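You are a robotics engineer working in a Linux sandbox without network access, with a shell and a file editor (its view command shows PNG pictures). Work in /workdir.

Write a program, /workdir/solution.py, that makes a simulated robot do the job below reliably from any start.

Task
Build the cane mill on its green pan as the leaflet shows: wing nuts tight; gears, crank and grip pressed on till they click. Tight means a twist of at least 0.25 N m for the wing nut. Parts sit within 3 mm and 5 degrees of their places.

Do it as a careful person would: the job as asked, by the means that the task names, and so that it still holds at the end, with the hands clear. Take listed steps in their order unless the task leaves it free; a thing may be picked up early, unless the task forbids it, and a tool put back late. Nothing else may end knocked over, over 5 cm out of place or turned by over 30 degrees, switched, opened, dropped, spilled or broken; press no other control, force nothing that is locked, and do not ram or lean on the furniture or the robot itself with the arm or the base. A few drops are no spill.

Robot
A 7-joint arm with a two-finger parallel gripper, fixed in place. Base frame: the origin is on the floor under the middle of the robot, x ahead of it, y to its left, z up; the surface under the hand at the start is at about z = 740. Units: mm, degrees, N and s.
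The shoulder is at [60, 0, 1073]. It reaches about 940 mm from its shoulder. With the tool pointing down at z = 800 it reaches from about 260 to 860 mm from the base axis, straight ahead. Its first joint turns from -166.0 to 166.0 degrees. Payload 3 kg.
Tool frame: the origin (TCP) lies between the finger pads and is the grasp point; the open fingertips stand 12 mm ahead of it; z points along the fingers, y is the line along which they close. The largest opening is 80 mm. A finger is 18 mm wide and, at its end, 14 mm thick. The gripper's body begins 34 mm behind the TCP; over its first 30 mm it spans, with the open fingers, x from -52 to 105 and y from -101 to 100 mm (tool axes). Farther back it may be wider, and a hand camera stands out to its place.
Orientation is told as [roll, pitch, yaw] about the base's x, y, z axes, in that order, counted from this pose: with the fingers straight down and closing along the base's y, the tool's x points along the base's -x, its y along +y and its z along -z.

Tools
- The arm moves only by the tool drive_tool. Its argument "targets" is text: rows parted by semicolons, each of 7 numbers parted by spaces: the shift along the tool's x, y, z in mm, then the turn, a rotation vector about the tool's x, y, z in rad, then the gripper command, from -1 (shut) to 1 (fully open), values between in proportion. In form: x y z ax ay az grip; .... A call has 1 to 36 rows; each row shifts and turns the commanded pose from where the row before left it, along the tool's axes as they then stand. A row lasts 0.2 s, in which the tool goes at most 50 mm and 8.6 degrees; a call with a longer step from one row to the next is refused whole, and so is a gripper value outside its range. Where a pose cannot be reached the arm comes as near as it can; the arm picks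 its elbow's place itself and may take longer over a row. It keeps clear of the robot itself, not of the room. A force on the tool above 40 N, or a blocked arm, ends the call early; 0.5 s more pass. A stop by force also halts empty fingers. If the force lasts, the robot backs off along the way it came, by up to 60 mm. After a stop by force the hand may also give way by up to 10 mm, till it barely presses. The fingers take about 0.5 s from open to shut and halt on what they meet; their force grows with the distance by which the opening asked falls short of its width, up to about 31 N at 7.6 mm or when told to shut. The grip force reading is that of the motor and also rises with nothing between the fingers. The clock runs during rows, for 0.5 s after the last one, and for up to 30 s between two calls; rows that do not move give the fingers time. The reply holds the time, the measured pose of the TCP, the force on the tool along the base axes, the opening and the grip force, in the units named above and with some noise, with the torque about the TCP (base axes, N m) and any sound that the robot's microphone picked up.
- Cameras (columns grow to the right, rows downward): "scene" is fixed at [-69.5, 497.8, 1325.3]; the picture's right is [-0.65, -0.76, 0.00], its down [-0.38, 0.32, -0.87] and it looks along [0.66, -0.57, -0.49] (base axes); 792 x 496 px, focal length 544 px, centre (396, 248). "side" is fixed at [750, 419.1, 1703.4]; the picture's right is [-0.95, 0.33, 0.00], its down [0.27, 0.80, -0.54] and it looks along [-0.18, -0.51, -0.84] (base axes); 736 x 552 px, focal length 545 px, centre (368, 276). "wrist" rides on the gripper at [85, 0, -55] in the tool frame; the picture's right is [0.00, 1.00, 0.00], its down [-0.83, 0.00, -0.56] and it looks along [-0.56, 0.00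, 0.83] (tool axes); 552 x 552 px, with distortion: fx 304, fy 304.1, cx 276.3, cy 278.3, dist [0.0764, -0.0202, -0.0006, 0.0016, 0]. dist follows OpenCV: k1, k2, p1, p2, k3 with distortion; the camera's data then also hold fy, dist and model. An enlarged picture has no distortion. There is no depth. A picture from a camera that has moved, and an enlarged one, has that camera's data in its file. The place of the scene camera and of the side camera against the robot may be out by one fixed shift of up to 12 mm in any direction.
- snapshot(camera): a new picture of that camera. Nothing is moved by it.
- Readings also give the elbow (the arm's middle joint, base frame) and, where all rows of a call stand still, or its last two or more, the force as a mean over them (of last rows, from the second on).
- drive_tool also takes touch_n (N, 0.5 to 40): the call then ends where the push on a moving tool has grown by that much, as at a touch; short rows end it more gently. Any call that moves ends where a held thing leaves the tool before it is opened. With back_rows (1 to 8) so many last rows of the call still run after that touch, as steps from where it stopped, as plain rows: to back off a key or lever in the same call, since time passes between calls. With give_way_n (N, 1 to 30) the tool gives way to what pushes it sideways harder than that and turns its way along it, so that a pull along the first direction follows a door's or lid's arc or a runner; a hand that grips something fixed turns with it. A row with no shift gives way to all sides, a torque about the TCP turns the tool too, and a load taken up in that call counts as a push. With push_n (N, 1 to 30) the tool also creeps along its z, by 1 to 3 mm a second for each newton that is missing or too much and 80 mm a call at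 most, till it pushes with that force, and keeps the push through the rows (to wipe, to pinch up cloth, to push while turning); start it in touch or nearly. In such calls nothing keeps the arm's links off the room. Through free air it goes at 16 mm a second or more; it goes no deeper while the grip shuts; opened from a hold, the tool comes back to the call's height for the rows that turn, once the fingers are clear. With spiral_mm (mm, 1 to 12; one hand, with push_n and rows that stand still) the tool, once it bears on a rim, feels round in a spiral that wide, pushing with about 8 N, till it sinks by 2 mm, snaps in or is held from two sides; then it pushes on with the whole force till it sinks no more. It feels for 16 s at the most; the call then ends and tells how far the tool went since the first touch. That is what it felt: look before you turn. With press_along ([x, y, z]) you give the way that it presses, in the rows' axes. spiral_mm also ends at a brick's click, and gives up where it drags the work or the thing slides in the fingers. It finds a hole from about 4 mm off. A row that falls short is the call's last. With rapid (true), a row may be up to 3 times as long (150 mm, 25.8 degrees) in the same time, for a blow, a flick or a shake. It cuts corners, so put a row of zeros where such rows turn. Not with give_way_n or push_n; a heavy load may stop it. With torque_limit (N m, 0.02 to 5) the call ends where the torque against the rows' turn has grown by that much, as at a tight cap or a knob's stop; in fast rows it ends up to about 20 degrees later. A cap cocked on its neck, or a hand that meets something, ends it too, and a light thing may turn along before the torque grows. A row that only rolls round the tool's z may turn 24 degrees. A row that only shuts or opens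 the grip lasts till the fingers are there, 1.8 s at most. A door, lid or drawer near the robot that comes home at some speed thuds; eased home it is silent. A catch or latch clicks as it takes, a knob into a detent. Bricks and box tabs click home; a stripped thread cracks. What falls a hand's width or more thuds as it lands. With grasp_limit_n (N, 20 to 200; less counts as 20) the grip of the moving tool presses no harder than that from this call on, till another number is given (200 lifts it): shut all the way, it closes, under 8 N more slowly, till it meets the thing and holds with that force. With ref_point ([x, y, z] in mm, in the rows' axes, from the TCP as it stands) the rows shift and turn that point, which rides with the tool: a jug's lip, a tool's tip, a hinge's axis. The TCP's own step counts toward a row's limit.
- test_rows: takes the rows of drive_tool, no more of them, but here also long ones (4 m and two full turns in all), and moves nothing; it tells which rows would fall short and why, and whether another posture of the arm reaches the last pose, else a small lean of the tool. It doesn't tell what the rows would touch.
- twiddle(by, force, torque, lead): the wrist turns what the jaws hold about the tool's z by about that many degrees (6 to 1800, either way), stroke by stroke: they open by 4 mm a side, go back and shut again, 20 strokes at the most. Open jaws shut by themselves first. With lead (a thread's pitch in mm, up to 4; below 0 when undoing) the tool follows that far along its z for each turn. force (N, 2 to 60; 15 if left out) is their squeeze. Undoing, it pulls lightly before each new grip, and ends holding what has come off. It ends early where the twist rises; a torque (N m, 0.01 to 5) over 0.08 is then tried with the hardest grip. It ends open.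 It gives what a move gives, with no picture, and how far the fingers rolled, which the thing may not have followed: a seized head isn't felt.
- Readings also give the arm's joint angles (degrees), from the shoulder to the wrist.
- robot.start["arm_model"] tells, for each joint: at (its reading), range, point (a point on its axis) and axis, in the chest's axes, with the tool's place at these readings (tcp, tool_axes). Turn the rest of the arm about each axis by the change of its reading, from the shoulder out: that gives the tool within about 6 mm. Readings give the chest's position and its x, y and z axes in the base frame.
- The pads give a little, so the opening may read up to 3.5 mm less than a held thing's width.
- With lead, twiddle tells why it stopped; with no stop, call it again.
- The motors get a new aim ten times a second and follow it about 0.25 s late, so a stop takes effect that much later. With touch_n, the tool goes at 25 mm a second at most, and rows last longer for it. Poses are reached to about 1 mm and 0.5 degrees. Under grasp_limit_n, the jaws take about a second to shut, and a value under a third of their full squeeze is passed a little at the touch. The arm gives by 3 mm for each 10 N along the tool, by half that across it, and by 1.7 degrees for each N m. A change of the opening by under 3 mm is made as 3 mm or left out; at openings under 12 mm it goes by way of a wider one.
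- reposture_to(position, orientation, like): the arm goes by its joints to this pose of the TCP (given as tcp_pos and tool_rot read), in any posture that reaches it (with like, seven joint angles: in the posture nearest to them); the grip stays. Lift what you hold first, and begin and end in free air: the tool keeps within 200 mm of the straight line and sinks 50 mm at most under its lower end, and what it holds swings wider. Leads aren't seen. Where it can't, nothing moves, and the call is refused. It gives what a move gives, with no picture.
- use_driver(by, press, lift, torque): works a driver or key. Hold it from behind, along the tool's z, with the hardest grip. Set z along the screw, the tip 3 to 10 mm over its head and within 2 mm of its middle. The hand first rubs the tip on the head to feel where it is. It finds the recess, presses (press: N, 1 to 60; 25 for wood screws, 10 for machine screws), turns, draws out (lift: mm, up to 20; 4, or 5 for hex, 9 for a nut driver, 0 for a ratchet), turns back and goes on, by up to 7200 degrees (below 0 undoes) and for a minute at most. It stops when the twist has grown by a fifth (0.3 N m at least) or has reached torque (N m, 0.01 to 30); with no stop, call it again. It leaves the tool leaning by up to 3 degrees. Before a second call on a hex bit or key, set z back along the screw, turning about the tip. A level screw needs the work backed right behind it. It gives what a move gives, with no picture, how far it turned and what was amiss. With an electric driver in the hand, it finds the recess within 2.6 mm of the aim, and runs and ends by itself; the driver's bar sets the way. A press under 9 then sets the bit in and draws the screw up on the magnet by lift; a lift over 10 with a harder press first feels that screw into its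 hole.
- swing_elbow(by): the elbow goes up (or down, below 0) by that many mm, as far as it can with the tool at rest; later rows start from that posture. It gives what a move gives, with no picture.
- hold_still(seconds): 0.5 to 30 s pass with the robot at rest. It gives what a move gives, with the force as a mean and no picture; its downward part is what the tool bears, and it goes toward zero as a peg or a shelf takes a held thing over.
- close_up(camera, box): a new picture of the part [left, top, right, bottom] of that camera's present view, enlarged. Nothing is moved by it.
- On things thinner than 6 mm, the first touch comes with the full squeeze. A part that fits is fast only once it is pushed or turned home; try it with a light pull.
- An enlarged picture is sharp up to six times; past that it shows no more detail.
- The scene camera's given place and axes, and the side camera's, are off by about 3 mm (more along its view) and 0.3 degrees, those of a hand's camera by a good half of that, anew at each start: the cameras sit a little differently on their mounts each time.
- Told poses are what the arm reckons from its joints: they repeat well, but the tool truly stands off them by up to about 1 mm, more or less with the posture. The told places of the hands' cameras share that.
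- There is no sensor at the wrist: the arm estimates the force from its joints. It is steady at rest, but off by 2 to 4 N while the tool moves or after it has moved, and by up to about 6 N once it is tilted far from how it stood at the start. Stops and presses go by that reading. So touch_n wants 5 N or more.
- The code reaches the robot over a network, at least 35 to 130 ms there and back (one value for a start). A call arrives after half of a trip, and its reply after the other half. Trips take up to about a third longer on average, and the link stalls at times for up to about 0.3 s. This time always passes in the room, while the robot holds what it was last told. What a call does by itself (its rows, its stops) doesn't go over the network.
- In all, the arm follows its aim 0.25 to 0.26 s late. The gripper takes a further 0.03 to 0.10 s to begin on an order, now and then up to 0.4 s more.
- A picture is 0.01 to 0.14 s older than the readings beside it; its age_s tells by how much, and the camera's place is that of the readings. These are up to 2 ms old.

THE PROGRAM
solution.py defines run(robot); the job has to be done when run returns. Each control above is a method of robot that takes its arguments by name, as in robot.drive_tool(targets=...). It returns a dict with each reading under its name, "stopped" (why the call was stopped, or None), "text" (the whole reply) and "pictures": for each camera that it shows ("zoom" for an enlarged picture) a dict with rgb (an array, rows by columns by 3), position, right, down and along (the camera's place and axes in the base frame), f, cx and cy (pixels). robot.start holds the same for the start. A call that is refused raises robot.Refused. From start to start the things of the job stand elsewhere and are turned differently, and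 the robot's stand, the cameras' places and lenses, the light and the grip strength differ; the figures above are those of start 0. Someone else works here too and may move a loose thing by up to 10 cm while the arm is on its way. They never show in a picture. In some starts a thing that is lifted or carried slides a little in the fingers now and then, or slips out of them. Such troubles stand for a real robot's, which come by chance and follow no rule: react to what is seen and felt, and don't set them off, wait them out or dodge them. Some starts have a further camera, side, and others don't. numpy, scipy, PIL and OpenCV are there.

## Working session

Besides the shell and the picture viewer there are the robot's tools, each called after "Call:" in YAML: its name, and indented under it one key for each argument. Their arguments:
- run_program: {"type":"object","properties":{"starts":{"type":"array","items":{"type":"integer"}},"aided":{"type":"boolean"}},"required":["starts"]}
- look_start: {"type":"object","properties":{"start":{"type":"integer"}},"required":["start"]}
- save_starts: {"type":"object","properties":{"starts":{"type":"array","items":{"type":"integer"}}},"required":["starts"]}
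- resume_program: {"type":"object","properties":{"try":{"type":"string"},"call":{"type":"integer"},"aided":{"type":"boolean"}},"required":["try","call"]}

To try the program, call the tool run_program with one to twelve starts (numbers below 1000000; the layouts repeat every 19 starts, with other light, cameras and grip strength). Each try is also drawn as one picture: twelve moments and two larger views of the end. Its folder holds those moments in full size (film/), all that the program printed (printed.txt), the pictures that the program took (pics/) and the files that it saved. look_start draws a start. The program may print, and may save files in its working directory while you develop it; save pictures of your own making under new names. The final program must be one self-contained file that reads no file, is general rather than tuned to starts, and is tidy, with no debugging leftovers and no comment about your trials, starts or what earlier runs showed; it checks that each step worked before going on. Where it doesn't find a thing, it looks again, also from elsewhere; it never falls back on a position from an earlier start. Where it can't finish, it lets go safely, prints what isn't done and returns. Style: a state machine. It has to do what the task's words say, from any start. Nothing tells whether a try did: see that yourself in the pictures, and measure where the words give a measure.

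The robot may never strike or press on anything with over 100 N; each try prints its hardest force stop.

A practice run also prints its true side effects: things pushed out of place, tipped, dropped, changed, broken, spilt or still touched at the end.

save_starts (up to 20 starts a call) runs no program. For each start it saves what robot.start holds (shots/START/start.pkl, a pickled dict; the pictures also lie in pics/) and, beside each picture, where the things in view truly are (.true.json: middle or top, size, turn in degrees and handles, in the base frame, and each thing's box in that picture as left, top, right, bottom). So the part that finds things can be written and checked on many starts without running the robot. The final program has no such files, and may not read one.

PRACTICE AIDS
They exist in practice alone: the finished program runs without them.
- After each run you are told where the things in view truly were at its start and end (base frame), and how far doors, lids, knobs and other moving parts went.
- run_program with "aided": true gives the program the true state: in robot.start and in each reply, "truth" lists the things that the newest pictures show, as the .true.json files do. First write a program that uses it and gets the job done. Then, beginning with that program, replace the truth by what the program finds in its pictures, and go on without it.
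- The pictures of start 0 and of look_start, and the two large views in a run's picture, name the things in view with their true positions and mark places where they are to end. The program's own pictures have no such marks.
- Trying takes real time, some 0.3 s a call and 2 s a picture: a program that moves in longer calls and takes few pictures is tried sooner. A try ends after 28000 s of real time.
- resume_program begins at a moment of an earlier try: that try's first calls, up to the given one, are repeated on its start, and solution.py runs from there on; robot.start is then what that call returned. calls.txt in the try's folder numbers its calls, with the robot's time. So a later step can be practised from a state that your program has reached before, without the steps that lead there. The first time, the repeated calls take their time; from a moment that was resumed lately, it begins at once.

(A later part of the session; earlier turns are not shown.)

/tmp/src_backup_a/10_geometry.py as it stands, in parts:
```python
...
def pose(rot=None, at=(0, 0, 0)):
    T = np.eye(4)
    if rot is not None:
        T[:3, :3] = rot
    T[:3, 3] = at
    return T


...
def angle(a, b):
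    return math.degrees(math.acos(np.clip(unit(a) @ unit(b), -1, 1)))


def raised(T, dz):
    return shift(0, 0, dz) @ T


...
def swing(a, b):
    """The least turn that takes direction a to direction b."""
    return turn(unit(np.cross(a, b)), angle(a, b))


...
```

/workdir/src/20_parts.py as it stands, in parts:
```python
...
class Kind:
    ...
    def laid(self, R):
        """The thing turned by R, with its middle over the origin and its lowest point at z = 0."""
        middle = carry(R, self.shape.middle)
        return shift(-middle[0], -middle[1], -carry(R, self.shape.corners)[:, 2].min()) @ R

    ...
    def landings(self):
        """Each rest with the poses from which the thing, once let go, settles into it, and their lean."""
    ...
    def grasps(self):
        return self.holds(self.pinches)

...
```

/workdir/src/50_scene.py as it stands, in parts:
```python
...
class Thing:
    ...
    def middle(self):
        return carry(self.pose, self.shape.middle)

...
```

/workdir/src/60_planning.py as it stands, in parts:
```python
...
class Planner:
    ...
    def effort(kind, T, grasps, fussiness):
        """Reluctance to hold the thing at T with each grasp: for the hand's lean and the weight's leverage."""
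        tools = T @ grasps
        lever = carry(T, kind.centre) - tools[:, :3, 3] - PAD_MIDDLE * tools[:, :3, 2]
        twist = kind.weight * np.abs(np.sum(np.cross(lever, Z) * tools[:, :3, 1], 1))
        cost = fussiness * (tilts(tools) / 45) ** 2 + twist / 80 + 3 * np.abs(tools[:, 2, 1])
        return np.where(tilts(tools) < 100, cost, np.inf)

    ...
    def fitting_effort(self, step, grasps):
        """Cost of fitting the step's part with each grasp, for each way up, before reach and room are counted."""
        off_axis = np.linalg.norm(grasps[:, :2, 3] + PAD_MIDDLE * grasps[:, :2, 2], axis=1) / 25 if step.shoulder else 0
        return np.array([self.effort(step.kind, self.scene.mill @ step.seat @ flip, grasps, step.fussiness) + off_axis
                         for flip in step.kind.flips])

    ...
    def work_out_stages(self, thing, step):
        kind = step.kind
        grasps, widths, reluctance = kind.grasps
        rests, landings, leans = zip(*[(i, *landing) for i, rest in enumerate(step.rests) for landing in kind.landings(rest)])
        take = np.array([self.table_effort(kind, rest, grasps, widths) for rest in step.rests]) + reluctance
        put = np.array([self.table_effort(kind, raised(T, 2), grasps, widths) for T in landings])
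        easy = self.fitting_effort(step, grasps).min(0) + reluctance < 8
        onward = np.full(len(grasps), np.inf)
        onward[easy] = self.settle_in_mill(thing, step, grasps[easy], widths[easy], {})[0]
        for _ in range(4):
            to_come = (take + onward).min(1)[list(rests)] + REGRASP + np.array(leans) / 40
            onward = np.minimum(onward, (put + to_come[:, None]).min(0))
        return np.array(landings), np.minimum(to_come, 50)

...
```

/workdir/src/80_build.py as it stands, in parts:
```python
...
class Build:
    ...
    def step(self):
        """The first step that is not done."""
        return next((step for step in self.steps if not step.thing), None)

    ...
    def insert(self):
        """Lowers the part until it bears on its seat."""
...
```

```bash
cd /workdir && cat src/80_build.py
```

```text
# ---------------------------------------------------------------- the job

MOST_TRIES = 12
MOST_STROKES = 24
PITCH = 1.5
TIGHT = 0.7


class Build:
    """The job as a state machine: each state is a method that returns the next one."""

    def __init__(self, robot):
        self.arm, self.scene = Arm(robot), Scene()
        self.planner = Planner(self.arm, self.scene)
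        self.eyes = Eyes(self.arm, self.scene, self.planner)
        self.steps, self.avoid = leaflet_steps(), []
        self.thing = self.move = self.place = self.in_mill = None
        self.misses, self.fast, self.jolted = 0, False, False

    def run(self, state=None):
        state = state or self.find_mill
        while state:
            log("STATE", state.__name__, self.step.kind.name if self.step else "")
            checkpoint(self, state)
            state = state()

    @property
    def step(self):
        """The first step that is not done."""
        return next((step for step in self.steps if not step.thing), None)

    def holds(self):
        return self.arm.opening > 2.5 and "left the tool" not in (self.arm.stopped or "")

    def holding(self, place):
        """The tool pose that brings the held part to a place."""
        return place @ inverse(self.scene.in_hand)

    def offset(self, thing, step):
        """How far the thing is beside and above its seat, and how much it leans."""
        T = inverse(self.scene.mill @ step.seat) @ thing.pose
        T = max((T @ flip for flip in thing.kind.flips), key=lambda T: T[2, 2])
        return np.linalg.norm(T[:2, 3]), T[2, 3], angle(T[:3, 2], Z)

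    def let_go(self):
        """Opens the fingers as far as there is room, and backs the hand away."""
        arm, thing = self.arm, self.thing
        arm.grip(self.planner.opening(arm.tool, arm.posture, self.move.width, thing))
        self.scene.held = None
        arm.line(arm.aim @ shift(0, 0, -BACK_OFF), 80)

    # ---- getting to know the table

    def find_mill(self):
        for azimuth in (0, -44, 44, -88, 88, -22, 22, -66, 66):
            if self.eyes.station(azimuth, 380, 470, 12):
                self.eyes.scan([BASE])
            if self.scene.of(BASE):
                return self.survey
        return self.give_up

    def survey(self):
        eyes, ahead = self.eyes, heading(self.scene.mill[:, 1])
        for azimuth in (0, -20, 20):
            if eyes.station(ahead + azimuth, 380, 450, -15) and eyes.find_leaflet(ahead):
                break
        eyes.search(KINDS)
        log("missing", [k.name for k in self.scene.missing()])
        if not any(eyes.calibrate() > FOUND for _ in range(2)):
            return self.give_up
        log("calibrated", unscrew(self.arm.correction) * (1, 1, 1, 573, 573, 573), self.scene.mill[:3, 3])
        return self.begin_step

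    def begin_step(self):
        """Looks at the shaft, and at the gear to mesh with, if the next part has such."""
        step, scene = self.step, self.scene
        if not step:
            return self.finish
        self.avoid = []
        if step.kind is STEEL_GEAR:
            brass = scene.of(BRASS_GEAR)[0]
            self.eyes.inspect(brass, IN_MILL)
            twist = wrap(heading((inverse(scene.mill) @ brass.pose)[:, 0]), 360 / TEETH)
            step.seat[:3, :3] = turn(Z, -twist / 2)[:3, :3]
        if step.shaft:
            carrier, tip = step.shaft[0].thing, step.shaft[1]
            self.eyes.inspect(carrier, IN_MILL)
            log("  shaft", carry(inverse(scene.mill) @ carrier.pose, tip)[:2] - step.seat[:2, 3])
            step.seat[:2, 3] = carry(inverse(scene.mill) @ carrier.pose, tip)[:2]
        return self.choose

    def search(self):
        """Finds the things that were lost from sight; the step's part may have fallen into its place."""
        scene, step = self.scene, self.step
        seat = scene.mill @ step.seat
        if any(kind is step.kind and np.linalg.norm((spot - seat[:3, 3])[:2]) < 60 for kind, spot in scene.lost):
            thing = Thing(step.kind, raised(seat, step.stop))
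            if self.eyes.inspect(thing, IN_MILL):
                scene.things.append(thing)
        self.eyes.search([step.kind] + [kind for kind, _ in scene.lost])
        log("missing", [k.name for k in self.scene.missing()])
        return self.review if self.jolted else self.choose

    def review(self):
        """After a fall or a knock, makes sure that the parts which only stand in the mill are still there."""
        self.jolted = False
        covered = any(thing.fitted for thing in self.scene.of(BRIDGE))
        for step in self.steps:
            if step.thing and (step.kind is STRAINER or not covered):
                if not self.eyes.inspect(step.thing, IN_MILL):
                    self.scene.forget(step.thing)
                    step.thing = None
        return self.choose

    # ---- taking a part

    def choose(self):
        """Picks a part for the step, sees how it lies now, and plans how to take it."""
        step, scene = self.step, self.scene
        step.tries += 1
        if step.tries > MOST_TRIES:
            return self.give_up
        if scene.lost or not scene.loose(step.kind):
            return self.search
        for thing in sorted(scene.loose(step.kind), key=lambda t: abs(np.linalg.norm(t.middle[:2]) - 480)):
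            if not self.eyes.inspect(thing):
                scene.forget(thing)
                return self.search
            self.eyes.scan()
            if scene.lost:
                return self.search
            self.thing = thing
            self.move, self.in_mill = self.planner.transfer(thing, step, self.avoid)
            if self.move:
                log("  move", self.move.cost, self.in_mill, "grasp at", self.move.grasp[:3, 3], "w", self.move.width, "tilt", tilts((thing.pose @ self.move.grasp)[None]), "at", thing.middle)
                return self.approach
        return self.give_up

    def approach(self):
        """Brings the open hand before the part and makes sure that it still lies there."""
        arm, thing, move = self.arm, self.thing, self.move
        planned = thing.pose
        take = planned @ move.grasp
        if not self.planner.travel(take @ shift(0, 0, -STAND_OFF), move.posture):
            self.avoid.append(move.grasp)
            return self.choose
        arm.grip(self.planner.opening(take, move.posture, move.width, thing))
        if not self.eyes.confirm(thing):
            self.avoid.append(move.grasp)
            return self.choose
        if not thing.kind.fold:
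            thing.pose = thing.pose @ turn(Z, heading((inverse(thing.pose) @ planned)[:, 0]))
        distance, degrees = gap(take, thing.pose @ move.grasp)
        return self.grasp if distance < 5 and degrees < 8 else self.choose

    def grasp(self):
        arm, thing, move = self.arm, self.thing, self.move
        take = thing.pose @ move.grasp
        arm.line(take @ shift(0, 0, -45), 100)
        for _ in range(2):
            if gap(arm.tool, take)[0] > 1.5:
                arm.line(take, 25, touch_n=9)
        log("  at grasp", arm.stopped, unscrew(inverse(take) @ arm.tool)[:3], arm.force)
        if gap(arm.tool, take)[0] < 3:
            arm.grip(0)
            log("  width", arm.opening, move.width, arm.reply["grip_force"], arm.force)
            if move.width - 5.5 < arm.opening < move.width + 3:
                self.scene.held, self.scene.in_hand = thing, inverse(arm.tool) @ thing.pose
                return self.lift
        self.avoid.append(move.grasp)
        self.let_go()
        return self.choose

    def lift(self):
        arm, step = self.arm, self.step
        beside, above, _ = self.offset(self.thing, step)
        lifted = arm.line(raised(arm.aim, LIFT + (max(0, step.entry - above) if beside < 6 else 0)), 25, touch_n=18)
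        if not self.holds():
            return self.recover
        if not lifted and arm.stopped:
            self.avoid.append(self.move.grasp)
            self.let_go()
            return self.choose
        self.eyes.check_held()
        self.misses = 0
        return self.carry

    def recover(self):
        """The part has left the fingers: lets it come to rest, and marks where to look for it."""
        arm, scene, thing = self.arm, self.scene, self.thing
        thing.pose, scene.held = arm.tool @ scene.in_hand, None
        log("  LOST", arm.stopped, arm.opening, thing.middle)
        self.jolted = scene.of(BASE)[0].shape.distance(carry(inverse(scene.mill), (thing.middle * (1, 1, 0) + (scene.floor + 20) * Z)[None]))[0] < 60
        scene.forget(thing)
        arm.stay(10)
        arm.line(arm.aim @ shift(0, 0, -BACK_OFF), 80)
        return self.search

    # ---- bringing it to its place

    def carry(self):
        """Carries the part to above its seat or, if it cannot be fitted as it is held, to a free spot."""
        step = self.step
        found = self.in_mill and self.planner.destination(step, True)
        self.in_mill = bool(found)
        found = found or self.planner.destination(step, False)
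        if not found:
            self.place = self.thing.pose
            return self.set_down
        self.place, posture = found
        above = raised(self.place, HOVER)
        if self.in_mill:
            above = pose(at=self.scene.mill[:3, 0] * step.aside + step.entry * Z) @ above
        arrived = self.planner.travel(self.holding(above), posture)
        log("  carried", arrived, self.in_mill, "tilt", tilts(self.arm.tool[None]), self.arm.opening, self.arm.stopped)
        if not self.holds():
            return self.recover
        if not arrived:
            self.misses += 1
            self.in_mill &= self.misses < 2
            return self.carry if self.misses < 4 else self.give_up
        return self.align if self.in_mill else self.set_down

    def set_down(self):
        """Lays the part on the table, to take it anew."""
        arm, scene, thing = self.arm, self.scene, self.thing
        self.eyes.check_held()
        clear = carry(self.place, thing.shape.corners)[:, 2].min() - scene.floor
        arm.line(self.holding(raised(self.place, 12 - min(clear, 0))), 60)
        arm.line(self.holding(raised(self.place, -clear - 3)), 15, touch_n=6)
        if not self.holds():
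            return self.recover
        thing.pose = arm.tool @ scene.in_hand
        log("  set down", arm.stopped, thing.corners[:, 2].min() - scene.floor, arm.force)
        self.let_go()
        rest = min(thing.kind.rests, key=lambda rest: angle(rest[2, :3], thing.pose[2, :3]))
        settled = thing.kind.laid(swing(thing.pose[:3, :3] @ rest[2, :3], Z) @ thing.pose)
        thing.pose = pose(at=(*thing.middle[:2], scene.floor)) @ settled
        self.step.detours += 1
        self.avoid = []
        return self.choose

    def align(self):
        """Measures the part in the fingers and the mill under it, and sets the one right over the other."""
        arm, step = self.arm, self.step
        before = self.scene.in_hand
        _, picture = self.eyes.check_held([carry(self.place, self.thing.shape.corners)])
        if not self.holds():
            return self.recover
        distance, degrees = gap(self.holding(self.place), self.place @ inverse(before))
        if distance > 4 or degrees > 5:
            arm.line(self.holding(raised(self.place, step.entry + HOVER)), 60)
            return self.carry
        self.eyes.check_mill(picture)
        arm.sounds = ""
        arm.line(self.holding(raised(self.place, step.entry + HOVER - 4)), 40)
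        arm.line(self.holding(raised(self.place, step.entry + 5)), 40)
        arm.stay()
        log("  hover", arm.force, unscrew(inverse(arm.aim) @ arm.tool)[:3])
        return self.insert

    def insert(self):
        """Lowers the part until it bears on its seat."""
        arm, step, thing = self.arm, self.step, self.thing
        thing.pose = arm.tool @ self.scene.in_hand
        goal = step.drop or step.stop - 5
        arm.line(raised(arm.aim, goal - self.offset(thing, step)[1]), 20, touch_n=10)
        if not self.holds():
            return self.recover
        self.eyes.check_held()
        beside, above, lean = self.offset(thing, step)
        log("  inserted", str(arm.stopped)[:18], beside, above, lean, arm.force, arm.torque, arm.sounds.split())
        if above > step.stop + step.drop + 2.5:
            return self.free_part
        self.fast = "snap" in arm.sounds
        return self.press if step.shoulder and not self.fast else self.release

    def free_part(self):
        """The part has stopped short: tries again, then feels for the way in, then takes the part anew."""
        arm, step = self.arm, self.step
        self.misses += 1
        if self.misses in (2, 4):
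            arm.stay(8, push_n=10, spiral_mm=4, press_along=(-arm.aim[2, :3]).tolist())
            log("  spiral", arm.stopped)
            return self.insert if self.holds() else self.recover
        arm.line(raised(arm.aim, step.entry + HOVER - self.offset(self.thing, step)[1]), 40)
        if not self.holds():
            return self.recover
        self.in_mill = self.misses < 5
        return self.align if self.in_mill else self.carry

    def press(self):
        """Presses the part on until it clicks."""
        arm = self.arm
        for force in (20, 30):
            arm.stay(8, push_n=force, press_along=(-arm.aim[2, :3]).tolist())
            self.fast = "snap" in arm.sounds
            log("  pressed", force, str(arm.stopped)[:40], self.fast, arm.force, (arm.tool @ self.scene.in_hand)[2, 3] - self.place[2, 3])
            if self.fast:
                break
        arm.line(raised(arm.aim, 0.3 * force), 15)
        log("  eased", arm.force)
        return self.release

    def release(self):
        self.let_go()
        self.thing.pose = raised(self.place, 0 if self.fast else self.step.stop)
        self.misses = 0
        return self.check

    def check(self):
        """Sees whether the part sits in its place, and whether it is still to be fastened."""
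        step, thing = self.step, self.thing
        seen = self.eyes.confirm(thing, IN_MILL) or self.eyes.inspect(thing, IN_MILL)
        beside, above, lean = self.offset(thing, step)
        log("  check", seen, beside, above, lean, self.fast)
        if not self.fast:
            if not seen:
                self.scene.forget(thing)
                return self.search
            if beside > 3.5 or above > step.stop + 3.5 or lean > 5:
                return self.choose
            if step.kind is NUT or step.shoulder:
                self.misses += 1
                return self.choose if self.misses > 2 else self.tamp if step.shoulder else self.thread
        thing.fitted, step.thing, self.fast = True, thing, False
        return self.begin_step

    # ---- fastening it

    def reach_over(self, point, yaws, opening):
        """Takes the hand, pointing down, to above a point in the mill; gives its pose at the point, or None."""
        tools = np.array([tool_pose(point, yaw) for yaw in yaws])
        cost, postures = self.planner.rate(tools, np.full(len(tools), opening - 8), self.thing,
                                           [lambda t: shift(0, 0, BACK_OFF) @ t])
        best = cost.argmin()
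        if np.isfinite(cost[best]) and self.planner.travel(raised(tools[best], BACK_OFF + 10), postures[best]):
            self.arm.grip(opening)
            return tools[best]
        return None

    def tamp(self):
        """Pushes the part home with the fingertips."""
        arm, (opening, height) = self.arm, self.step.shoulder
        point = self.thing.pose[:3, 3] * (1, 1, 0) + (self.place[2, 3] + height + 12) * Z
        tool = self.reach_over(point, heading(self.scene.mill[:, 0]) + np.arange(0, 360, 30), opening)
        if tool is not None:
            arm.sounds = ""
            arm.line(raised(tool, 10), 80)
            arm.line(raised(tool, -13), 8, touch_n=36)
            self.fast = "snap" in arm.sounds
            log("  tamped", arm.stopped, self.fast, arm.force, arm.tool[2, 3] - tool[2, 3])
            arm.line(raised(tool, BACK_OFF), 80)
        return self.check

    def thread(self):
        """Turns the nut down stroke by stroke, looking at it after each, until it is tight on the bridge."""
        arm, nut = self.arm, self.thing
        tool = self.reach_over(nut.pose[:3, 3] + 15 * Z, heading(nut.pose[:, 0]) + np.array([0, 180]), 58)
        if tool is None:
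            return self.give_up
        self.eyes.confirm(nut, IN_MILL)
        for _ in range(MOST_STROKES):
            back = wrap(heading(arm.tool[:, 0]) - heading(nut.pose[:, 0]), 180)
            wrist = math.degrees(arm.posture[6]) + back
            arm.roll(back - 180 * math.floor((wrist + 195) / 180) + 0.01, 23)
            arm.line(tool_pose(nut.pose[:3, 3] + 15 * Z, heading(-arm.tool[:, 0])), 50)
            arm.grip(0)
            before, stroke = arm.tool, min(300, 108 - math.degrees(arm.posture[6]))
            arm.roll(stroke, 12, PITCH * stroke / 360, torque_limit=TIGHT)
            tight = "torque" in (arm.stopped or "")
            turned = heading(arm.tool[:, 0]) - heading(before[:, 0])
            arm.grip(58)
            guess = about(nut.pose[:3, 3], turn(Z, turned)) @ raised(nut.pose, arm.tool[2, 3] - before[2, 3])
            nut.pose, edges = self.eyes.best_fit(nut, [guess @ turn(Z, slip) for slip in (0, 15, 30, 45, 70)],
                                                 arm.photo(carry(guess, nut.shape.corners)), (2, 2, 3, 1, 1, 20), (3, 1.5, 1))
            log("  stroke", stroke, tight, edges, self.offset(nut, self.step)[1])
            self.fast = tight and self.offset(nut, self.step)[1] < 2
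            if self.fast:
                break
        arm.line(raised(arm.aim, BACK_OFF), 100)
        return self.check

    # ---- ending

    def finish(self):
        self.eyes.station(heading(self.scene.mill[:, 1]), 380, 470, 12)
        self.arm.grip(OPEN)
        print("Not done: " + ", ".join(step.kind.name for step in self.steps if not step.thing) if self.step else "Done.")

    def give_up(self):
        """Lays down what the hand holds, and ends."""
        arm = self.arm
        if self.scene.held:
            thing = self.scene.held
            thing.pose = arm.tool @ self.scene.in_hand
            arm.line(raised(arm.aim, self.scene.floor - thing.corners[:, 2].min()), 25, touch_n=6)
            self.let_go()
        if self.scene.of(BASE):
            return self.finish
        print("Not done: the mill's base was not found.")
        return None
```

```bash
cd /workdir && cat exp/devlog.py exp/full.py exp/survey.py resume.sh lg.sh; echo ------; cat /tmp/plan.py /tmp/plan2.py /tmp/d2.py /tmp/ed.py /tmp/cmp.py /tmp/v.py; echo -----; cat dev.py; ls runs
```

```text
import pickle as _pickle, time as _time
np.set_printoptions(precision=1, suppress=True, linewidth=200)
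_DEV = {"calls": 0, "clock": 0.0, "truth": None}


def log(*args):
    with open("log.txt", "a") as f:
        print("[%d %.0fs]" % (_DEV["calls"], _DEV["clock"]), *[round(float(a), 2) if isinstance(a, (float, np.floating)) else a for a in args], file=f)


class Counted:
    def __init__(self, robot):
        self._robot, self.start, self.Refused = robot, robot.start, robot.Refused

    def __getattr__(self, name):
        def call(**kw):
            _DEV["calls"] += 1
            try:
                r = getattr(self._robot, name)(**kw)
            except self.Refused as e:
                _DEV["calls"] -= 1
                log("REFUSED", name, str(e)[:200], np.round(kw.get("position", [])), np.round(kw.get("like", [])))
                raise
            _DEV["clock"] = r.get("clock", _DEV["clock"])
            _DEV["truth"] = r.get("truth", _DEV["truth"])
            if name == "close_up" and "truth" in r:
                with open("truth.pkl", "ab") as f:
                    _pickle.dump((_DEV["calls"], r["truth"]), f)
            with open("replies.txt", "a") as f:
                print("==", _DEV["calls"], name, {k: v for k, v in kw.items() if k != "targets"}, len(kw.get("targets", "").split(";")), "\n", r["text"], file=f)
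            return r
        return call


def checkpoint(b, state):
    import os
    os.makedirs("states", exist_ok=True)
    ix = {id(t): i for i, t in enumerate(b.scene.things)}
    skip = ("arm", "scene", "planner", "eyes", "steps", "thing", "move")
    d = dict(state=state.__name__, things=[(t.kind.name, {k: v for k, v in vars(t).items() if k not in ("kind", "shape", "picture")}) for t in b.scene.things],
             scene={k: v for k, v in vars(b.scene).items() if k not in ("things", "held", "lost")}, held=ix.get(id(b.scene.held)),
             lost=[(k.name, p) for k, p in b.scene.lost], thing=ix.get(id(b.thing)),
             steps=[(ix.get(id(s.thing)), s.tries, s.detours, s.seat) for s in b.steps], move=tuple(b.move) if b.move else None,
             build={k: v for k, v in vars(b).items() if k not in skip}, tint=b.eyes.tint, calls=_DEV["calls"],
             arm={k: v for k, v in vars(b.arm).items() if k not in ("robot", "kinematics", "lens", "reply")},
             reply={k: v for k, v in b.arm.reply.items() if k != "pictures"},
             lens={**b.arm.lens, "rgb": np.zeros((b.arm.lens["rgb"].shape[0], 1, 3), np.uint8)}, kin=vars(b.arm.kinematics))
    _pickle.dump(d, open("states/%04d_%s.pkl" % (_DEV["calls"], state.__name__), "wb"))
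    if _DEV.get("stop") == state.__name__:
        raise _Stop


class _Stop(Exception):
    pass


def restore(robot, d):
    kinds = {k.name: k for k in KINDS + [LEAFLET]}
    arm = Arm.__new__(Arm); vars(arm).update(d["arm"]); arm.robot, arm.lens, arm.reply = robot, d["lens"], d["reply"]
    arm.kinematics = Kinematics.__new__(Kinematics); vars(arm.kinematics).update(d["kin"])
    real = globals()["Arm"]; globals()["Arm"] = lambda robot: arm
    b = Build(robot); globals()["Arm"] = real
    for name, v in d["things"]:
        t = Thing(kinds[name], v["pose"]); vars(t).update(v); b.scene.things.append(t)
    vars(b.scene).update(d["scene"]); vars(b).update(d["build"]); b.eyes.tint = d["tint"]
    thing = lambda i: None if i is None else b.scene.things[i]
    b.scene.held, b.thing, b.scene.lost = thing(d["held"]), thing(d["thing"]), [(kinds[k], p) for k, p in d.get("lost", [])]
    for s, v in zip(b.steps, d.get("steps", [])):
        s.thing, s.tries, s.detours, s.seat = thing(v[0]), *v[1:]
    b.move = Move(*d["move"]) if d["move"] and len(d["move"]) == 4 else None
    _DEV["calls"] = d["calls"]
    return b, getattr(b, d["state"], None)


def run(robot):
    Build(Counted(robot)).run()


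def run(robot):
    _DEV["stop"] = "begin_step"
    try:
        Build(Counted(robot)).run()
    except _Stop:
        pass
#!/bin/bash
# usage: resume.sh states/file.pkl [extra.py]: builds a solution that goes on from that state
cd /workdir
python3 - "$1" > /tmp/resume_tail.py <<'P'
import sys,base64,zlib
print("\n\n_STATE=%r\ndef run(robot):\n    import zlib,base64\n    b,s=restore(Counted(robot),_pickle.loads(zlib.decompress(base64.b64decode(_STATE))))\n    (globals().get('experiment') or Build.run)(b,s)"%base64.b64encode(zlib.compress(open(sys.argv[1],'rb').read())))
P
./build.sh exp/devlog.py $2 /tmp/resume_tail.py
#!/bin/bash
# lg.sh run [width] [pattern]
grep -v "recognise\|STATE \(approach\|grasp\|lift\|carry\|align\|insert\|release\|check\|press\)\|at grasp None\|hover\|eased\|stroke.*False" $1/log.txt | grep "${3:-.}" | sed 's/  */ /g; s/\[ /[/g; s/ \]/]/g; s/\. / /g; s/\.\]/]/g; s/-0 /0 /g; s/-0\]/0]/g; s/ [0-9]*s\]/]/; s/STATE //' | cut -c1-${2:-150}
------
import sys; sys.path.insert(0,'/tmp'); from c import *
class R: pass
S=pickle.load(open('/workdir/tmp/scenes.pkl','rb')); KIND['leaflet']=LEAFLET
def world(n):
    robot=R(); robot.start=pickle.load(open(f'shots/{n}/start.pkl','rb'))
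    arm=Arm(robot); sc=Scene(); sc.floor=740; pl=Planner(arm,sc)
    sc.table=carry(turn(Z,45 if n==16 else 0),[(220,-760,0),(1100,-760,0),(1100,760,0),(220,760,0)])[:,None,:2].astype(np.float32)
    sc.things=[Thing(KIND[k],T) for k,T in S[n]]
    return arm,sc,pl
def do(arm,sc,pl,step,routes=False):
    s=''
    for k in range(5):
        op=[(*pl.transfer(th,step,[]),th) for th in sc.loose(step.kind)]; op=[o for o in op if o[0]]
        if not op: return s+'NOMOVE%d'%len(sc.loose(step.kind))
        m,inm,th=min(op,key=lambda o:o[0].cost)
        sc.held,sc.in_hand,arm.opening=th,inverse(m.grasp),m.width
        d=pl.destination(step,inm)
        if d is None: sc.held=None; return s+'NODEST'
        place,q=d
        s+='%.1f(%d,%d,w%d)'%(m.cost,*tilts(np.array([th.pose,place])@m.grasp).round(),m.width)
        if routes:
            arm.tool=raised(th.pose@m.grasp,LIFT); arm.posture=arm.kinematics.follow(arm.tool,m.posture[None])[0][0]
            g=raised(place,(step.entry if inm else 0)+HOVER)@m.grasp
            r=pl.route(g,arm.kinematics.follow(g,q[None])[0][0]); s+=str([int(t[2,3]-arm.tool[2,3]) for t,_ in r])
        sc.held=None
        if inm: th.pose=place; th.fitted=True; return s
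        step.detours+=1
        rest=min(step.rests,key=lambda r:angle(r[2,:3],place[2,:3]) if any(angle(l[2,:3],place[2,:3])<1 for l,_ in step.kind.landings(r)) else 999)
        th.pose=pose(at=[*carry(place,th.shape.middle)[:2],740])@step.kind.laid(swing(place[:3,:3]@rest[2,:3],Z)@place); s+='>'
    return s+'LOOP'
if __name__=='__main__':
  for n in map(int,sys.argv[1:]):
    arm,sc,pl=world(n); t=time.time(); out=[]
    for step in leaflet_steps():
        r=do(arm,sc,pl,step,n==0)
        if n==0 or '>' in r or 'NO' in r or float(r.split('(')[0])>3.5: out.append(step.kind.name+' '+r)
    print(n,'; '.join(out),'%.0fs'%(time.time()-t),flush=True)
import sys; sys.path.insert(0,'/tmp'); from plan import *
def world2(run,n):
    b=state('runs/%03d_start%d'%(run,n),name='begin_step'); return b.arm,b.scene,b.planner
if __name__=='__main__':
  for n in map(int,sys.argv[2:]):
    arm,sc,pl=world2(int(sys.argv[1]),n); t=time.time(); out=[]
    for step in leaflet_steps():
        r=do(arm,sc,pl,step)
        if 'NO' in r or 'LOOP' in r or ('>' in r and step.kind not in (CRANK,GRIP)): out.append(step.kind.name+' '+r)
    print(n,'; '.join(out),'%.0fs'%(time.time()-t),flush=True)
import sys; sys.path.insert(0,'/tmp'); from plan2 import *
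arm,sc,pl=world2(19,11)
for z in (752,810,870):
  out=[]
  for tilt in (0,10,20,30,40,50,60,75):
    rs=np.arange(780,1060,5); ok=np.isfinite(arm.kinematics.solve([tool_pose((r,0,z),0,-tilt) for r in rs])[1]); out.append(int(rs[ok].max(initial=0)))
  print(z,out)
def why(n,kind,near):
    arm,sc,pl=world2(19,n); steps=leaflet_steps()
    for st in steps:
        if st.kind is kind: break
        l=sc.loose(st.kind)
        if l: l[0].pose=sc.mill@st.seat; l[0].fitted=True
    th=min(sc.loose(kind),key=lambda t:np.linalg.norm(t.middle[:2]-near))
    g,w,rel=kind.grasps; tools=th.pose@g
    body,fing=hand_height(tools,w+8); a=(body>sc.floor+3)&(fing>sc.floor+.7)&(tilts(tools)<100)
    tools,w=tools[a],w[a]; q,s=arm.kinematics.solve(tools); r=np.isfinite(s)
    up=np.isfinite(arm.kinematics.follow(shift(0,0,LIFT)@tools,q)[1]); back=np.isfinite(arm.kinematics.follow(tools@shift(0,0,-70),q)[1])
    b,f=pl.room(tools,q,w,8,th); c=(b>3)&(f>.7)
    print(n,kind.name,th.middle.round(),'r',np.linalg.norm(th.middle[:2]).round(),'floor ok',a.sum(),'reach',r.sum(),'+up',(r&up).sum(),'+back',(r&up&back).sum(),'clear',c.sum(),'both',(c&r).sum(),(c&r&up&back).sum(),'best body',b[r&(f>.7)].max(initial=-99).round(1),'fing',f[r&(b>3)].max(initial=-99).round(1))
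    i=np.flatnonzero(c&r&up&back)[:6]; print('   ',[(int(tilts(tools)[k]),int(w[k])) for k in i])
for a in [(11,BRIDGE,(829,-430)),(11,CRANK,(868,-106)),(12,SIDE_ROLLER,(574,154)),(12,SIDE_ROLLER,(889,325)),(14,GRIP,(828,-439)),(15,NUT,(686,-25)),(15,NUT,(768,129)),(1,GRIP,(718,-88)),(4,NUT,(563,627)),(4,NUT,(726,122)),(9,CRANK,(286,-115)),(10,SIDE_ROLLER,(847,404)),(10,GRIP,(833,-122))]: why(*a)
def sub(f,a,b):
    f='/workdir/src/'+[x for x in __import__('os').listdir('/workdir/src') if x.startswith(str(f))][0]
    s=open(f).read(); assert s.count(a)==1,(f,a,s.count(a)); open(f,'w').write(s.replace(a,b))
def between(f,a,b,new):
    f='/workdir/src/'+[x for x in __import__('os').listdir('/workdir/src') if x.startswith(str(f))][0]
    s=open(f).read(); assert s.count(a)==1,(f,a,s.count(a)); i=s.index(a); j=s.index(b,i+len(a)) if b else len(s)
    open(f,'w').write(s[:i]+new+s[j:])
import sys; sys.path.insert(0,'/tmp'); from c import *
for d in sorted(glob.glob(f'/workdir/runs/{int(sys.argv[1]):03d}_*')):
    n=int(d.split('start')[1])%19
    fs=sorted(glob.glob(d+'/states/*begin_step.pkl'))
    if not fs: print(n,'no state'); continue
    b=restore(None or type('R',(),dict(start=None,Refused=Exception))(),pickle.load(open(fs[0],'rb')))[0]
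    truth,_=data(n); bad=[]; errs=[]
    for t in truth:
        if t['name'] not in NAMES: continue
        k=NAMES[t['name']]
        e=min([np.linalg.norm(th.middle[:2]-t['centre'][:2]) for th in b.scene.of(k)],default=999)
        errs.append(e)
        if e>4: bad.append((k.name,round(e),t['centre']))
    L=[l.strip() for l in open(d+'/log.txt')]
    print(n,'median',np.round(np.median(errs),1),bad,[l.split('] ',1)[1] for l in L if 'missing' in l or 'leaflet' in l][:3], sum('doubt' in l for l in L),'doubts', 'floor',round(b.scene.floor,1))
import sys; sys.path.insert(0,'/workdir')
from dev import *
run=glob.glob('runs/%03d_*%s'%(int(sys.argv[1].split(':')[0]),(sys.argv[1].split(':')+[''])[1]))[0]
size=int(sys.argv[2]); calls=[int(c) for c in sys.argv[3:]]
ims=[]
for c in calls:
    im=pic(run,c).rgb[:,:,::-1].copy(); cv2.putText(im,str(c),(5,30),0,1,(0,0,255),2); ims.append(im)
mont(ims,min(len(ims),1900//size),size)
-----
"""dev helpers: load src modules into one namespace, draw overlays"""
import glob,json,pickle,sys,time
exec(compile(''.join(open(f).read() for f in sorted(glob.glob('/workdir/src/*.py'))+['/workdir/exp/devlog.py']),'solution_src','exec'))
from mont import mont
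np.set_printoptions(precision=2,suppress=True,linewidth=180)
def load(f,corr=None):
    d=json.load(open(f[:-4]+'.json')); d['rgb']=cv2.imread(f)[:,:,::-1]
    return Picture(d,correction=corr)
def overlay(p,items,hiders=(),im=None,s=1):
    if im is None: im=cv2.resize(p.rgb[:,:,::-1].copy(),None,fx=s,fy=s,interpolation=cv2.INTER_CUBIC)
    for shape,T in items:
        t=Trace(p,shape,T,1.5,hiders,most=2000)
        if not len(t.index): continue
        e,w=t.misfit(T,0.8)
        for q,ww in zip(t.pixels,w):
            q=(q+.5)*s-.5
            cv2.circle(im,(int(q[0]*8),int(q[1]*8)),8,(0,255,0) if ww>.4 else (255,0,255),-1,cv2.LINE_AA,3)
    return im
def paramfit(build,params,free,obs,iters=(3,2,1.5,1,1),fixcam=False,corr=np.eye(4),slack=None):
    """obs: list of [pictures, T]; fits shape params, poses and camera correction"""
    params=dict(params); obs=[list(o) for o in obs]; n=len(free); N=n+6+6*len(obs)
    T0=[o[1] for o in obs]
    for reach in iters:
        shape=build(**params); ds=[]
        for k in free:
            s2=build(**{**params,k:params[k]+1e-3})
            ds.append((s2.points-shape.points)/1e-3 if s2.points.shape==shape.points.shape else 0*shape.points)
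            if s2.points.shape!=shape.points.shape: print('topology',k)
        H=np.eye(N)*1e-2; g=np.zeros(N)
        for i,(pics,T) in enumerate(obs):
            o=n+6+6*i
            if slack is not None:
                w=1/(np.array(slack)*np.repeat([1,np.pi/180],3))**2; H[o:o+6,o:o+6]+=np.diag(w)
                g[o:o+6]+=w*np.r_[T[:3,3]-T0[i][:3,3],unscrew(T@inverse(T0[i]))[3:]]
            for p in pics:
                p.camera=p.told@corr
                t=Trace(p,shape,T,reach,most=1500)
                if not len(t.index): continue
                e,w=t.misfit(T,reach*.4); push=t.gradient(T); W=carry(T,t.points)
                J=np.zeros((len(e),N))
                for j,d in enumerate(ds): J[:,j]=np.sum(push*(d[t.index]@T[:3,:3].T),1)
                if not fixcam: J[:,n:n+3]=-push@p.camera[:3,:3]; J[:,n+3:n+6]=-np.cross(W-p.eye,push)@p.camera[:3,:3]
                J[:,o:o+3]=push; J[:,o+3:o+6]=np.cross(W-T[:3,3],push)
                H+=J.T@(J*w[:,None]); g+=J.T@(e*w)
        x=-np.linalg.solve(H,g)
        for j,k in enumerate(free): params[k]+=x[j]
        corr=corr@screw(x[n:n+6])
        for i,ob in enumerate(obs): ob[1]=about(ob[1][:3,3],screw(x[n+6+6*i:n+12+6*i]))@ob[1]
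    for pics,T in obs:
        for p in pics: p.camera=p.told@corr
    return params,obs,corr
def log(*a): print(*[round(float(x),2) if isinstance(x,(float,np.floating)) else x for x in a])
def rundir(n,s): return glob.glob(f'/workdir/runs/{n:03d}_*{s}')[0] if isinstance(s,str) else f'/workdir/runs/{n:03d}_start{s}'
def pic(run,call,corr=None):
    calls=[int(l.split()[0]) for l in open(run+'/calls.txt') if 'close_up' in l]
    files=sorted(glob.glob(run+'/pics/*_zoom.png'),key=lambda f:int(f.split('/')[-1].split('_')[0]))
    calls=calls[-len(files):]
    return load(files[calls.index(call)],corr)
KIND={k.name:k for k in KINDS}

class _R:
    start=None; Refused=Exception
def state(run,call=None,name=''):
    fs=sorted(glob.glob(run+'/states/%s*%s*.pkl'%('%04d'%call if call is not None else '',name)))
    return restore(_R(),pickle.load(open(fs[-1],'rb')))[0]
002_start11
003_start11
004_start15
005_start0
006_start0
007_start9
008_start0
008_start1
008_start2
008_start3
008_start4
008_start6
008_start7
008_start8
008_start9
009_start10
009_start11
009_start12
009_start13
009_start14
009_start15
009_start16
009_start17
009_start18
010_start0
011_start0
011_start10
011_start12
011_start14
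011_start16
011_start2
011_start4
012_start0
013_start0
014_start0
015_start0
016_start0
017_start0
018_start0
019_start1
019_start10
019_start11
019_start12
019_start14
019_start15
019_start16
019_start17
019_start4
019_start9
020_start2
020_start3
021_start3
```

View /workdir/start0/pics/000_side.png

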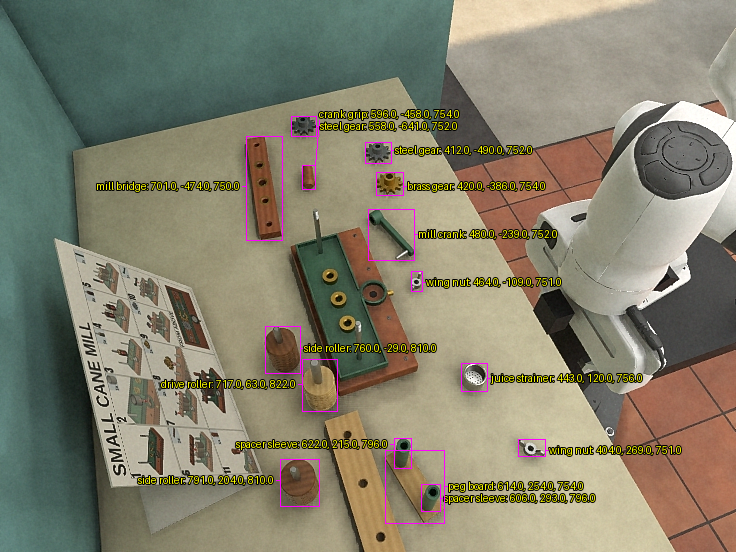

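```bash
cd /workdir && cat /tmp/c.py | head -40; ls runs/020_start2 runs/020_start2/pics | head -30; ls shots; ./lg.sh runs/020_start2 130 | head -150
```

```text
import sys; sys.path.insert(0,'/workdir')
from dev import *
NAMES={'side roller':SIDE_ROLLER,'drive roller':DRIVE_ROLLER,'spacer sleeve':SLEEVE,'mill bridge':BRIDGE,'juice strainer':STRAINER,'wing nut':NUT,'brass gear':BRASS_GEAR,'steel gear':STEEL_GEAR,'mill crank':CRANK,'crank grip':GRIP,'peg board':BOARD,'roller rack':RACK}
def data(n): return pickle.load(open(f'runs/00{8 if n<10 else 9}_start{n}/out.pkl','rb'))
STARTS=[n for n in range(19) if n!=5]
def truthfit(t,p):
    k=NAMES[t['name']]; c=t['centre']; lying=t['tilt']>45
    rests=[k.rests[0]] if not lying else (k.rests[1:3] if k is CRANK else [k.rests[1]])
    yaws=[t['yaw']] if not lying else [t['yaw']+a for a in (0,90,180,270)]
    if not lying and k.fold==11: yaws=[t['yaw']+a for a in (0,8,16,24)]
    z=748 if k is SLEEVE else 740
    if lying and k is not CRANK: yaws=range(0,360,20)
    return max((fit(k.shape,shift(c[0],c[1],z)@turn(Z,y)@R,[p],ON_TABLE,(5,3,1.5)) for R in rests for y in yaws),key=lambda a:a[1])
def chroma(rgb):
    f=cv2.GaussianBlur(rgb.astype(np.float32),(0,0),1.2)+4
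    l=np.log(f); return np.dstack([l[...,0]-l[...,1],l[...,2]-l[...,1],l[...,1]])
if __name__=='__main__':
  res={}; S={}
  for n in STARTS:
    truth,out=data(n)
    w=[o for o in out if o[0]=='wide'][2]; c=chroma(w[1]['rgb']); tint=np.median(c[70:230,100:450].reshape(-1,3),0)
    line=[]
    for tag,z,tool,t in out:
        if tag!='zoom': continue
        p=Picture(z); T,sc=truthfit(t,p); k=NAMES[t['name']]; res[n,t['name'],tuple(t['centre'])]=(T,sc)
        line.append('%s %.2f'%(k.name[:8],sc))
        if sc<.55: continue
        c=chroma(p.rgb)-tint
        m=cv2.erode(p.silhouette(k.shape,T,k.colour),np.ones((7,7),np.uint8))>0
        S.setdefault(k.name,[]).append(c[m][::37])
        m2=cv2.dilate(p.silhouette(k.shape,T),np.ones((61,61),np.uint8))-cv2.dilate(p.silhouette(k.shape,T),np.ones((11,11),np.uint8))>0
        S.setdefault('table',[]).append(c[m2][::301])
    print(n,tint,min(line,key=lambda s:s[-4:]),np.round(np.mean([float(s[-4:]) for s in line]),2))
  pickle.dump((res,S),open('tmp/col.pkl','wb'))
  ims=[]
  for name,v in S.items():
    v=np.vstack(v); H,_,_=np.histogram2d(v[:,1],v[:,0],bins=(150,150),range=((-2,1),(-1.5,1.5)))
    im=cv2.applyColorMap((255*(H/H.max())**.35).astype(np.uint8),cv2.COLORMAP_INFERNO); im=cv2.resize(im,(450,450),interpolation=cv2.INTER_NEAREST)
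    for g in np.arange(-2,1.6,.5):
        cv2.line(im,(int((g+1.5)*150),0),(int((g+1.5)*150),450),(90,90,90) if g else (0,200,0),1); cv2.line(im,(0,int((g+2)*150)),(450,int((g+2)*150)),(90,90,90) if g else (0,200,0),1)
runs/020_start2:
calls.txt
film
film.png
log.txt
pics
printed.txt
replies.txt
solution.py
states

runs/020_start2/pics:
000_scene.json
000_scene.png
000_side.json
000_side.png
000_wrist.json
000_wrist.png
002_zoom.json
002_zoom.png
003_zoom.json
003_zoom.png
006_zoom.json
006_zoom.png
008_zoom.json
008_zoom.png
009_zoom.json
009_zoom.png
010_zoom.json
010_zoom.png
0
1
10
11
12
13
14
15
16
17
18
2
3
4
6
7
8
9
[0] find_mill strainer
[3] survey strainer
[5] leaflet 0.42 [802.7 14.2 740.1] -90.18 0.42 0.06
[39] doubt 1 [686 -400.5 755]
[42] missing []
[54] calibrated [-0.1 -1.2 -0.6 0.6 -1.2 -0.6] [581.4 -1.1 741.2]
[54] begin_step strainer
[54] choose strainer
[56] confirm strainer 0.85 0.92 [0 -0.6 0.1] 0.84
[57] move 0.2 True grasp at [0 0 28] w 42 tilt [0.1] at [447.5 426.7 757.5]
[60] confirm strainer 0.85 0.64 [0.2 0 -0.2] 0.82
[63] width 40.6 42 40.1 [1.2 0.9 1]
[65] held 0.83 [0.7 0.5 -0.5] [0.6 -0.5 -0.1]
[68] carried True True tilt [0.8] 40.6 None
[69] held 0.82 [0.3 -1 -0.4] [0 0.1 -0.2]
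[69] mill 0.81 [0.2 -0.1 0 0]
[74] held 0.88 [-0.7 0.2 0.4] [0.4 -0.3 -0.2]
[74] inserted None 0.14 -0.29 0.5 [-2.3 1.3 10.5] [-0.2 0.2 0] []
[77] confirm strainer 0.88 0.0 [-0.6 0 0.2] 0.41
[77] check True 0.63 0.22 0.21 False
[77] begin_step drive roller
[77] choose drive roller
[80] confirm drive roller 0.82 0.76 [-1.8 -0.7 0.8] 0.76
[81] move 0.22 True grasp at [-0.5 -0.6 142.9] w 16 tilt [15.1] at [795 300.6 824.5]
[84] confirm drive roller 0.81 0.48 [0.3 0.5 0.1] 1.21
[87] width 15.7 16 39.4 [0.3 0.5 1.3]
[89] held 0.76 [-0.2 0 0.6] [-0.4 0.2 0.9]
[91] carried True True tilt [15.5] 15.7 None
[92] held 0.75 [-2.4 -1.2 0.4] [0.3 -0.2 0.4]
[92] mill 0.81 [-0.3 0 0 0]
[97] held 0.74 [-0.4 -0.1 -0.1] [0 -0.1 0.4]
[97] inserted stopped in row 6: 0.07 1.29 0.14 [1.6 -0.7 1.1] [-0.1 -0.1 0] []
[100] confirm drive roller 0.77 0.0 [-0.2 -0.2 0.9] 0.8
[100] check True 0.09 0.92 0.11 False
[100] begin_step side roller
[100] choose side roller
[102] confirm side roller 0.55 0.98 [0.6 0.4 0] 0.48
[103] move 7.97 False grasp at [-3 0 65.6] w 54 tilt [8] at [755.1 240 768.2]
[106] confirm side roller 0.68 0.93 [-0.2 -0.4 0.3] 0.28
[109] width 53.4 54 39.9 [0.9 0.5 1.6]
[111] held 0.79 [-0.1 -0.7 -0.6] [-0.3 0.8 0.1]
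[114] carried True False tilt [8.2] 53.4 None
[114] set_down side roller
[115] held 0.81 [-1 -2.1 0.7] [0.4 -0.7 0.1]
[117] set down stopped in row 5: the force on the tool changed by as much as was asked; the commanded pose now lies on the row's l
[119] choose side roller
[121] confirm side roller 0.56 0.98 [-0.9 0.1 0.1] 0.64
[122] move 5.3 True grasp at [-2.4 0 127.8] w 12 tilt [36.9] at [355.5 321.2 768.3]
[122] no clear route -10.76
[124] REFUSED reposture_to it found no way there; nothing moved
[126] REFUSED reposture_to it found no way there; nothing moved
[128] REFUSED reposture_to it found no way there; nothing moved
[128] choose side roller
[130] confirm side roller 0.6 0.98 [0.6 -0.2 0.3] 0.22
[131] move 6.03 True grasp at [-2.5 0.7 127.5] w 12 tilt [33] at [356.1 321 768.6]
[134] confirm side roller 0.8 0.81 [-1.8 -2.5 -0.1] 0.64
[137] width 11.5 12 40.0 [0.2 1.7 2.2]
[139] held 0.66 [-3.9 0.8 -12.9] [-0.7 -2.7 0.1]
[140] REFUSED reposture_to it found no way there; nothing moved
[143] carried True True tilt [57.2] 11.5 None
[144] held 0.62 [-15.9 1.6 3.1] [-5.1 -17.4 -0.2]
[146] carried True True tilt [39.2] 11.5 None
[147] held 0.66 [-0.1 0.5 -0.8] [0.2 0.5 0]
[147] mill 0.8 [0.1 -0.7 0 0]
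[152] held 0.63 [0.3 -0.2 0.7] [-0.1 -0.4 0.1]
[152] inserted stopped in row 3: 0.47 14.85 0.35 [0.8 -0.9 -0.4] [0 -0.1 0.1] []
[152] free_part side roller
[154] held 0.64 [-0.3 0.1 0] [0.1 -0.3 0.1]
[154] mill 0.69 [-0.1 -0.1 0 0]
[159] held 0.63 [-0.8 -0.6 0] [-0.2 -0.3 0]
[159] inserted stopped in row 3: 1.18 14.99 0.3 [0.5 0.8 1.6] [0 -0.2 0.2] []
[159] free_part side roller
[160] spiral None
[162] held 0.67 [-0.5 -0.3 -0.8] [-0.4 -1.5 0]
[162] inserted stopped in row 3: 2.36 12.75 2.04 [2.4 -1 1.1] [0.2 -0.1 0.2] []
[162] free_part side roller
[164] held 0.65 [-1.3 -0.2 0.1] [-0.3 -1.2 0.1]
[164] mill 0.64 [-0.3 0 0 0]
[169] held 0.66 [-0.8 -0.3 0.3] [-0.4 -0.7 0.1]
[169] inserted stopped in row 4: 1.48 13.1 0.67 [2.5 0.6 1.3] [-0.1 -0.1 0.2] []
[169] free_part side roller
[170] spiral None
[172] held 0.66 [-1.2 -0.3 0.7] [-0.3 -1.2 -0.2]
[172] inserted stopped in row 3: 5.24 12.51 1.97 [0.9 -2.1 1.2] [0.2 -0.1 -0.3] []
[172] free_part side roller
[176] carried True False tilt [20] 11.5 None
[176] set_down side roller
[177] held 0.63 [-1 0 -0.8] [0 -1.1 0]
[179] set down stopped in row 5: the force on the tool changed by as much as was asked; the commanded pose now lies on the row's l
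[181] choose side roller
[183] confirm side roller 0.26 0.4 [-0.3 -20.2 0] 2.31
[185] confirm side roller 0.13 -0.05 [-0.2 -18.8 0] 5.18
[185] search side roller
[188] doubt 1 [359.7 273.4 756.2]
[191] missing []
[191] choose side roller
[193] confirm side roller 0.58 0.97 [-0.3 0 0] 0.94
[194] move 4.16 True grasp at [-2.1 0 128.1] w 12 tilt [46] at [361.7 257.9 768.1]
[197] confirm side roller 0.7 0.94 [0 -0.1 0.2] 0.04
[200] width 11.5 12 39.6 [0.5 0.5 2.1]
[202] held 0.67 [-0.5 -3.6 -18.1] [0 -17.3 -0.2]
[204] carried True True tilt [27.2] 11.5 None
[205] held 0.74 [0 -0.4 0] [-0.1 -2.5 -0.5]
[205] mill 0.78 [-0.2 -0.2 -0.1 0.1]
[210] held 0.77 [-0.9 0.3 0.2] [0 0.7 -0.3]
[210] inserted stopped in row 6: 1.5 1.31 0.7 [1.7 0.5 -1.7] [-0.1 0.1 -0.1] []
[213] confirm side roller 0.77 0.0 [-0.8 -0.1 1.1] 0.55
[213] check True 1.29 1.1 0.51 False
[213] begin_step side roller
[213] choose side roller
[215] confirm side roller 0.93 0.91 [-1 -0.9 0.9] 0.29
[216] move 0.07 True grasp at [-0.3 -0.3 129] w 12 tilt [7.6] at [574.5 560 812.3]
[219] confirm side roller 0.84 0.79 [-0.2 0.5 0.1] 2.33
[222] width 11.5 12 40.0 [1 0.8 2.6]
[224] held 0.75 [-0.3 0.3 0.1] [-0.5 0.3 -0.5]
[227] carried True True tilt [8.1] 11.5 None
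[228] held 0.72 [-2 0.3 -0.3] [0.3 -0.3 -0.8]
[228] mill 0.83 [0.1 0 -0.1 0]
[233] held 0.75 [-0.5 -0.2 0.5] [0 0.5 -0.6]
[233] inserted stopped in row 6: 0.6 1.01 0.56 [-0.4 0.4 1.4] [0.1 0.1 0.1] []
[236] confirm side roller 0.79 0.0 [-0.4 0.3 1.4] 0.99
[236] check True 0.17 1.42 0.49 False
[236] begin_step sleeve
[236] choose sleeve
[240] confirm sleeve 0.9 0.0 [-0.6 0 0] 0.83
[241] move 1.25 True grasp at [0 0 95] w 22 tilt [0.1] at [561.2 343.9 797.2]
[244] confirm sleeve 0.92 0.0 [0.2 0.4 0] 3.22
[247] width 19.8 22 40.2 [-0.6 1.9 3.7]
[249] held 0.93 [0.2 -0.2 0.1] [0.2 0.4 -0.4]
[252] carried True True tilt [0.4] 19.8 None
[253] held 0.93 [-1.2 0.6 -0.4] [-0.1 0.1 0]
[253] mill 0.88 [-0.4 -0.4 0 0]
[258] held 0.92 [0.3 0.1 0.3] [-0.1 0.1 0]
[258] inserted None 0.74 9.53 0.39 [2.6 0.7 1] [0.1 0 0] []
[261] confirm sleeve 0.93 0.0 [-0.7 0.2 0.2] 0.64
[261] check True 0.77 0.2 0.1 False
[261] begin_step sleeve
[261] choose sleeve
[265] confirm sleeve 0.88 0.0 [-0.7 0.3 0.3] 2.16
[266] move 1.25 True grasp at [0 0 95] w 22 tilt [0.2] at [561.2 424.7 796.4]
[269] confirm sleeve 0.92 0.0 [0 -0.7 0.3] 0.25
[272] width 21.4 22 39.9 [1.6 0 2.9]
[274] held 0.9 [-0.2 -0.2 0.4] [1.1 -0.7 -0.1]
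[277] carried True True tilt [1.6] 21.4 None
[278] held 0.9 [0.3 -0.3 -0.1] [0.2 0 0]
[278] mill 0.76 [0.2 0.2 0 0]
[283] held 0.83 [-0.5 0.2 0.3] [-0.3 -0.1 0]
[283] inserted None 0.59 9.38 0.07 [0 -0.3 1.9] [0.1 0.1 0.2] []
[286] confirm sleeve 0.86 0.0 [-0.2 -0.1 0.3] 0.46
[286] check True 0.14 0.28 0.24 False
```

```bash
cd /workdir && cat > /tmp/e1.py <<'E'
import sys; sys.path.insert(0,'/tmp'); from ed import *
sub(60,"""        rests, landings, leans = zip(*[(i, *landing) for i, rest in enumerate(step.rests) for landing in kind.landings(rest)])
""","""        rests, landings, leans = zip(*[(i, T, lean) for i, rest in enumerate(step.rests)
                                       for outcome, T, lean in kind.landings if outcome is rest])
""")
sub(60,"""        return np.array([self.effort(step.kind, self.scene.mill @ step.seat @ flip, grasps, step.fussiness) + off_axis
                         for flip in step.kind.flips])""","""        efforts = [self.effort(step.kind, self.scene.mill @ step.seat @ flip, grasps, step.fussiness) for flip in step.kind.flips]
        return np.where(np.abs(grasps[:, 2, 1]) < 0.3, np.array(efforts) + off_axis, np.inf)""")
sub(80,"""        rest = min(thing.kind.rests, key=lambda rest: angle(rest[2, :3], thing.pose[2, :3]))
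        settled = thing.kind.laid(swing(thing.pose[:3, :3] @ rest[2, :3], Z) @ thing.pose)
        thing.pose = pose(at=(*thing.middle[:2], scene.floor)) @ settled
""","""        thing.pose = raised(thing.kind.settled(thing.pose), scene.floor)
""")
E
python3 /tmp/e1.py; python3 - <<'E'
s=open('/tmp/plan.py').read()
i=s.index("        rest=min(step.rests"); j=s.index("    return s+'LOOP'")
s=s[:i]+"        th.pose=raised(step.kind.settled(place),sc.floor); s+='>'\n"+s[j:]
open('/tmp/plan.py','w').write(s)
E
(python3 /tmp/plan2.py 19 1 4 9 10 > /tmp/o1.txt 2>&1 &  python3 /tmp/plan2.py 19 11 12 14 15 17 > /tmp/o2.txt 2>&1; wait); cat /tmp/o1.txt /tmp/o2.txt
```

```text
1  16s
4  8s
9 side roller 8.6(15,15,w54)>4.3(37,53,w12) 18s
10 drive roller NOMOVE0; side roller NOMOVE1; wing nut NOMOVE0; steel gear 7.5(52,53,w26)>0.0(0,0,w26); grip NOMOVE1 17s
11 bridge NOMOVE1; crank NOMOVE1 16s
12 side roller NOMOVE1; sleeve NOMOVE0 14s
14 grip NOMOVE1 12s
15  9s
17 side roller 12.3(22,22,w54)>4.3(45,45,w12) 19s
```

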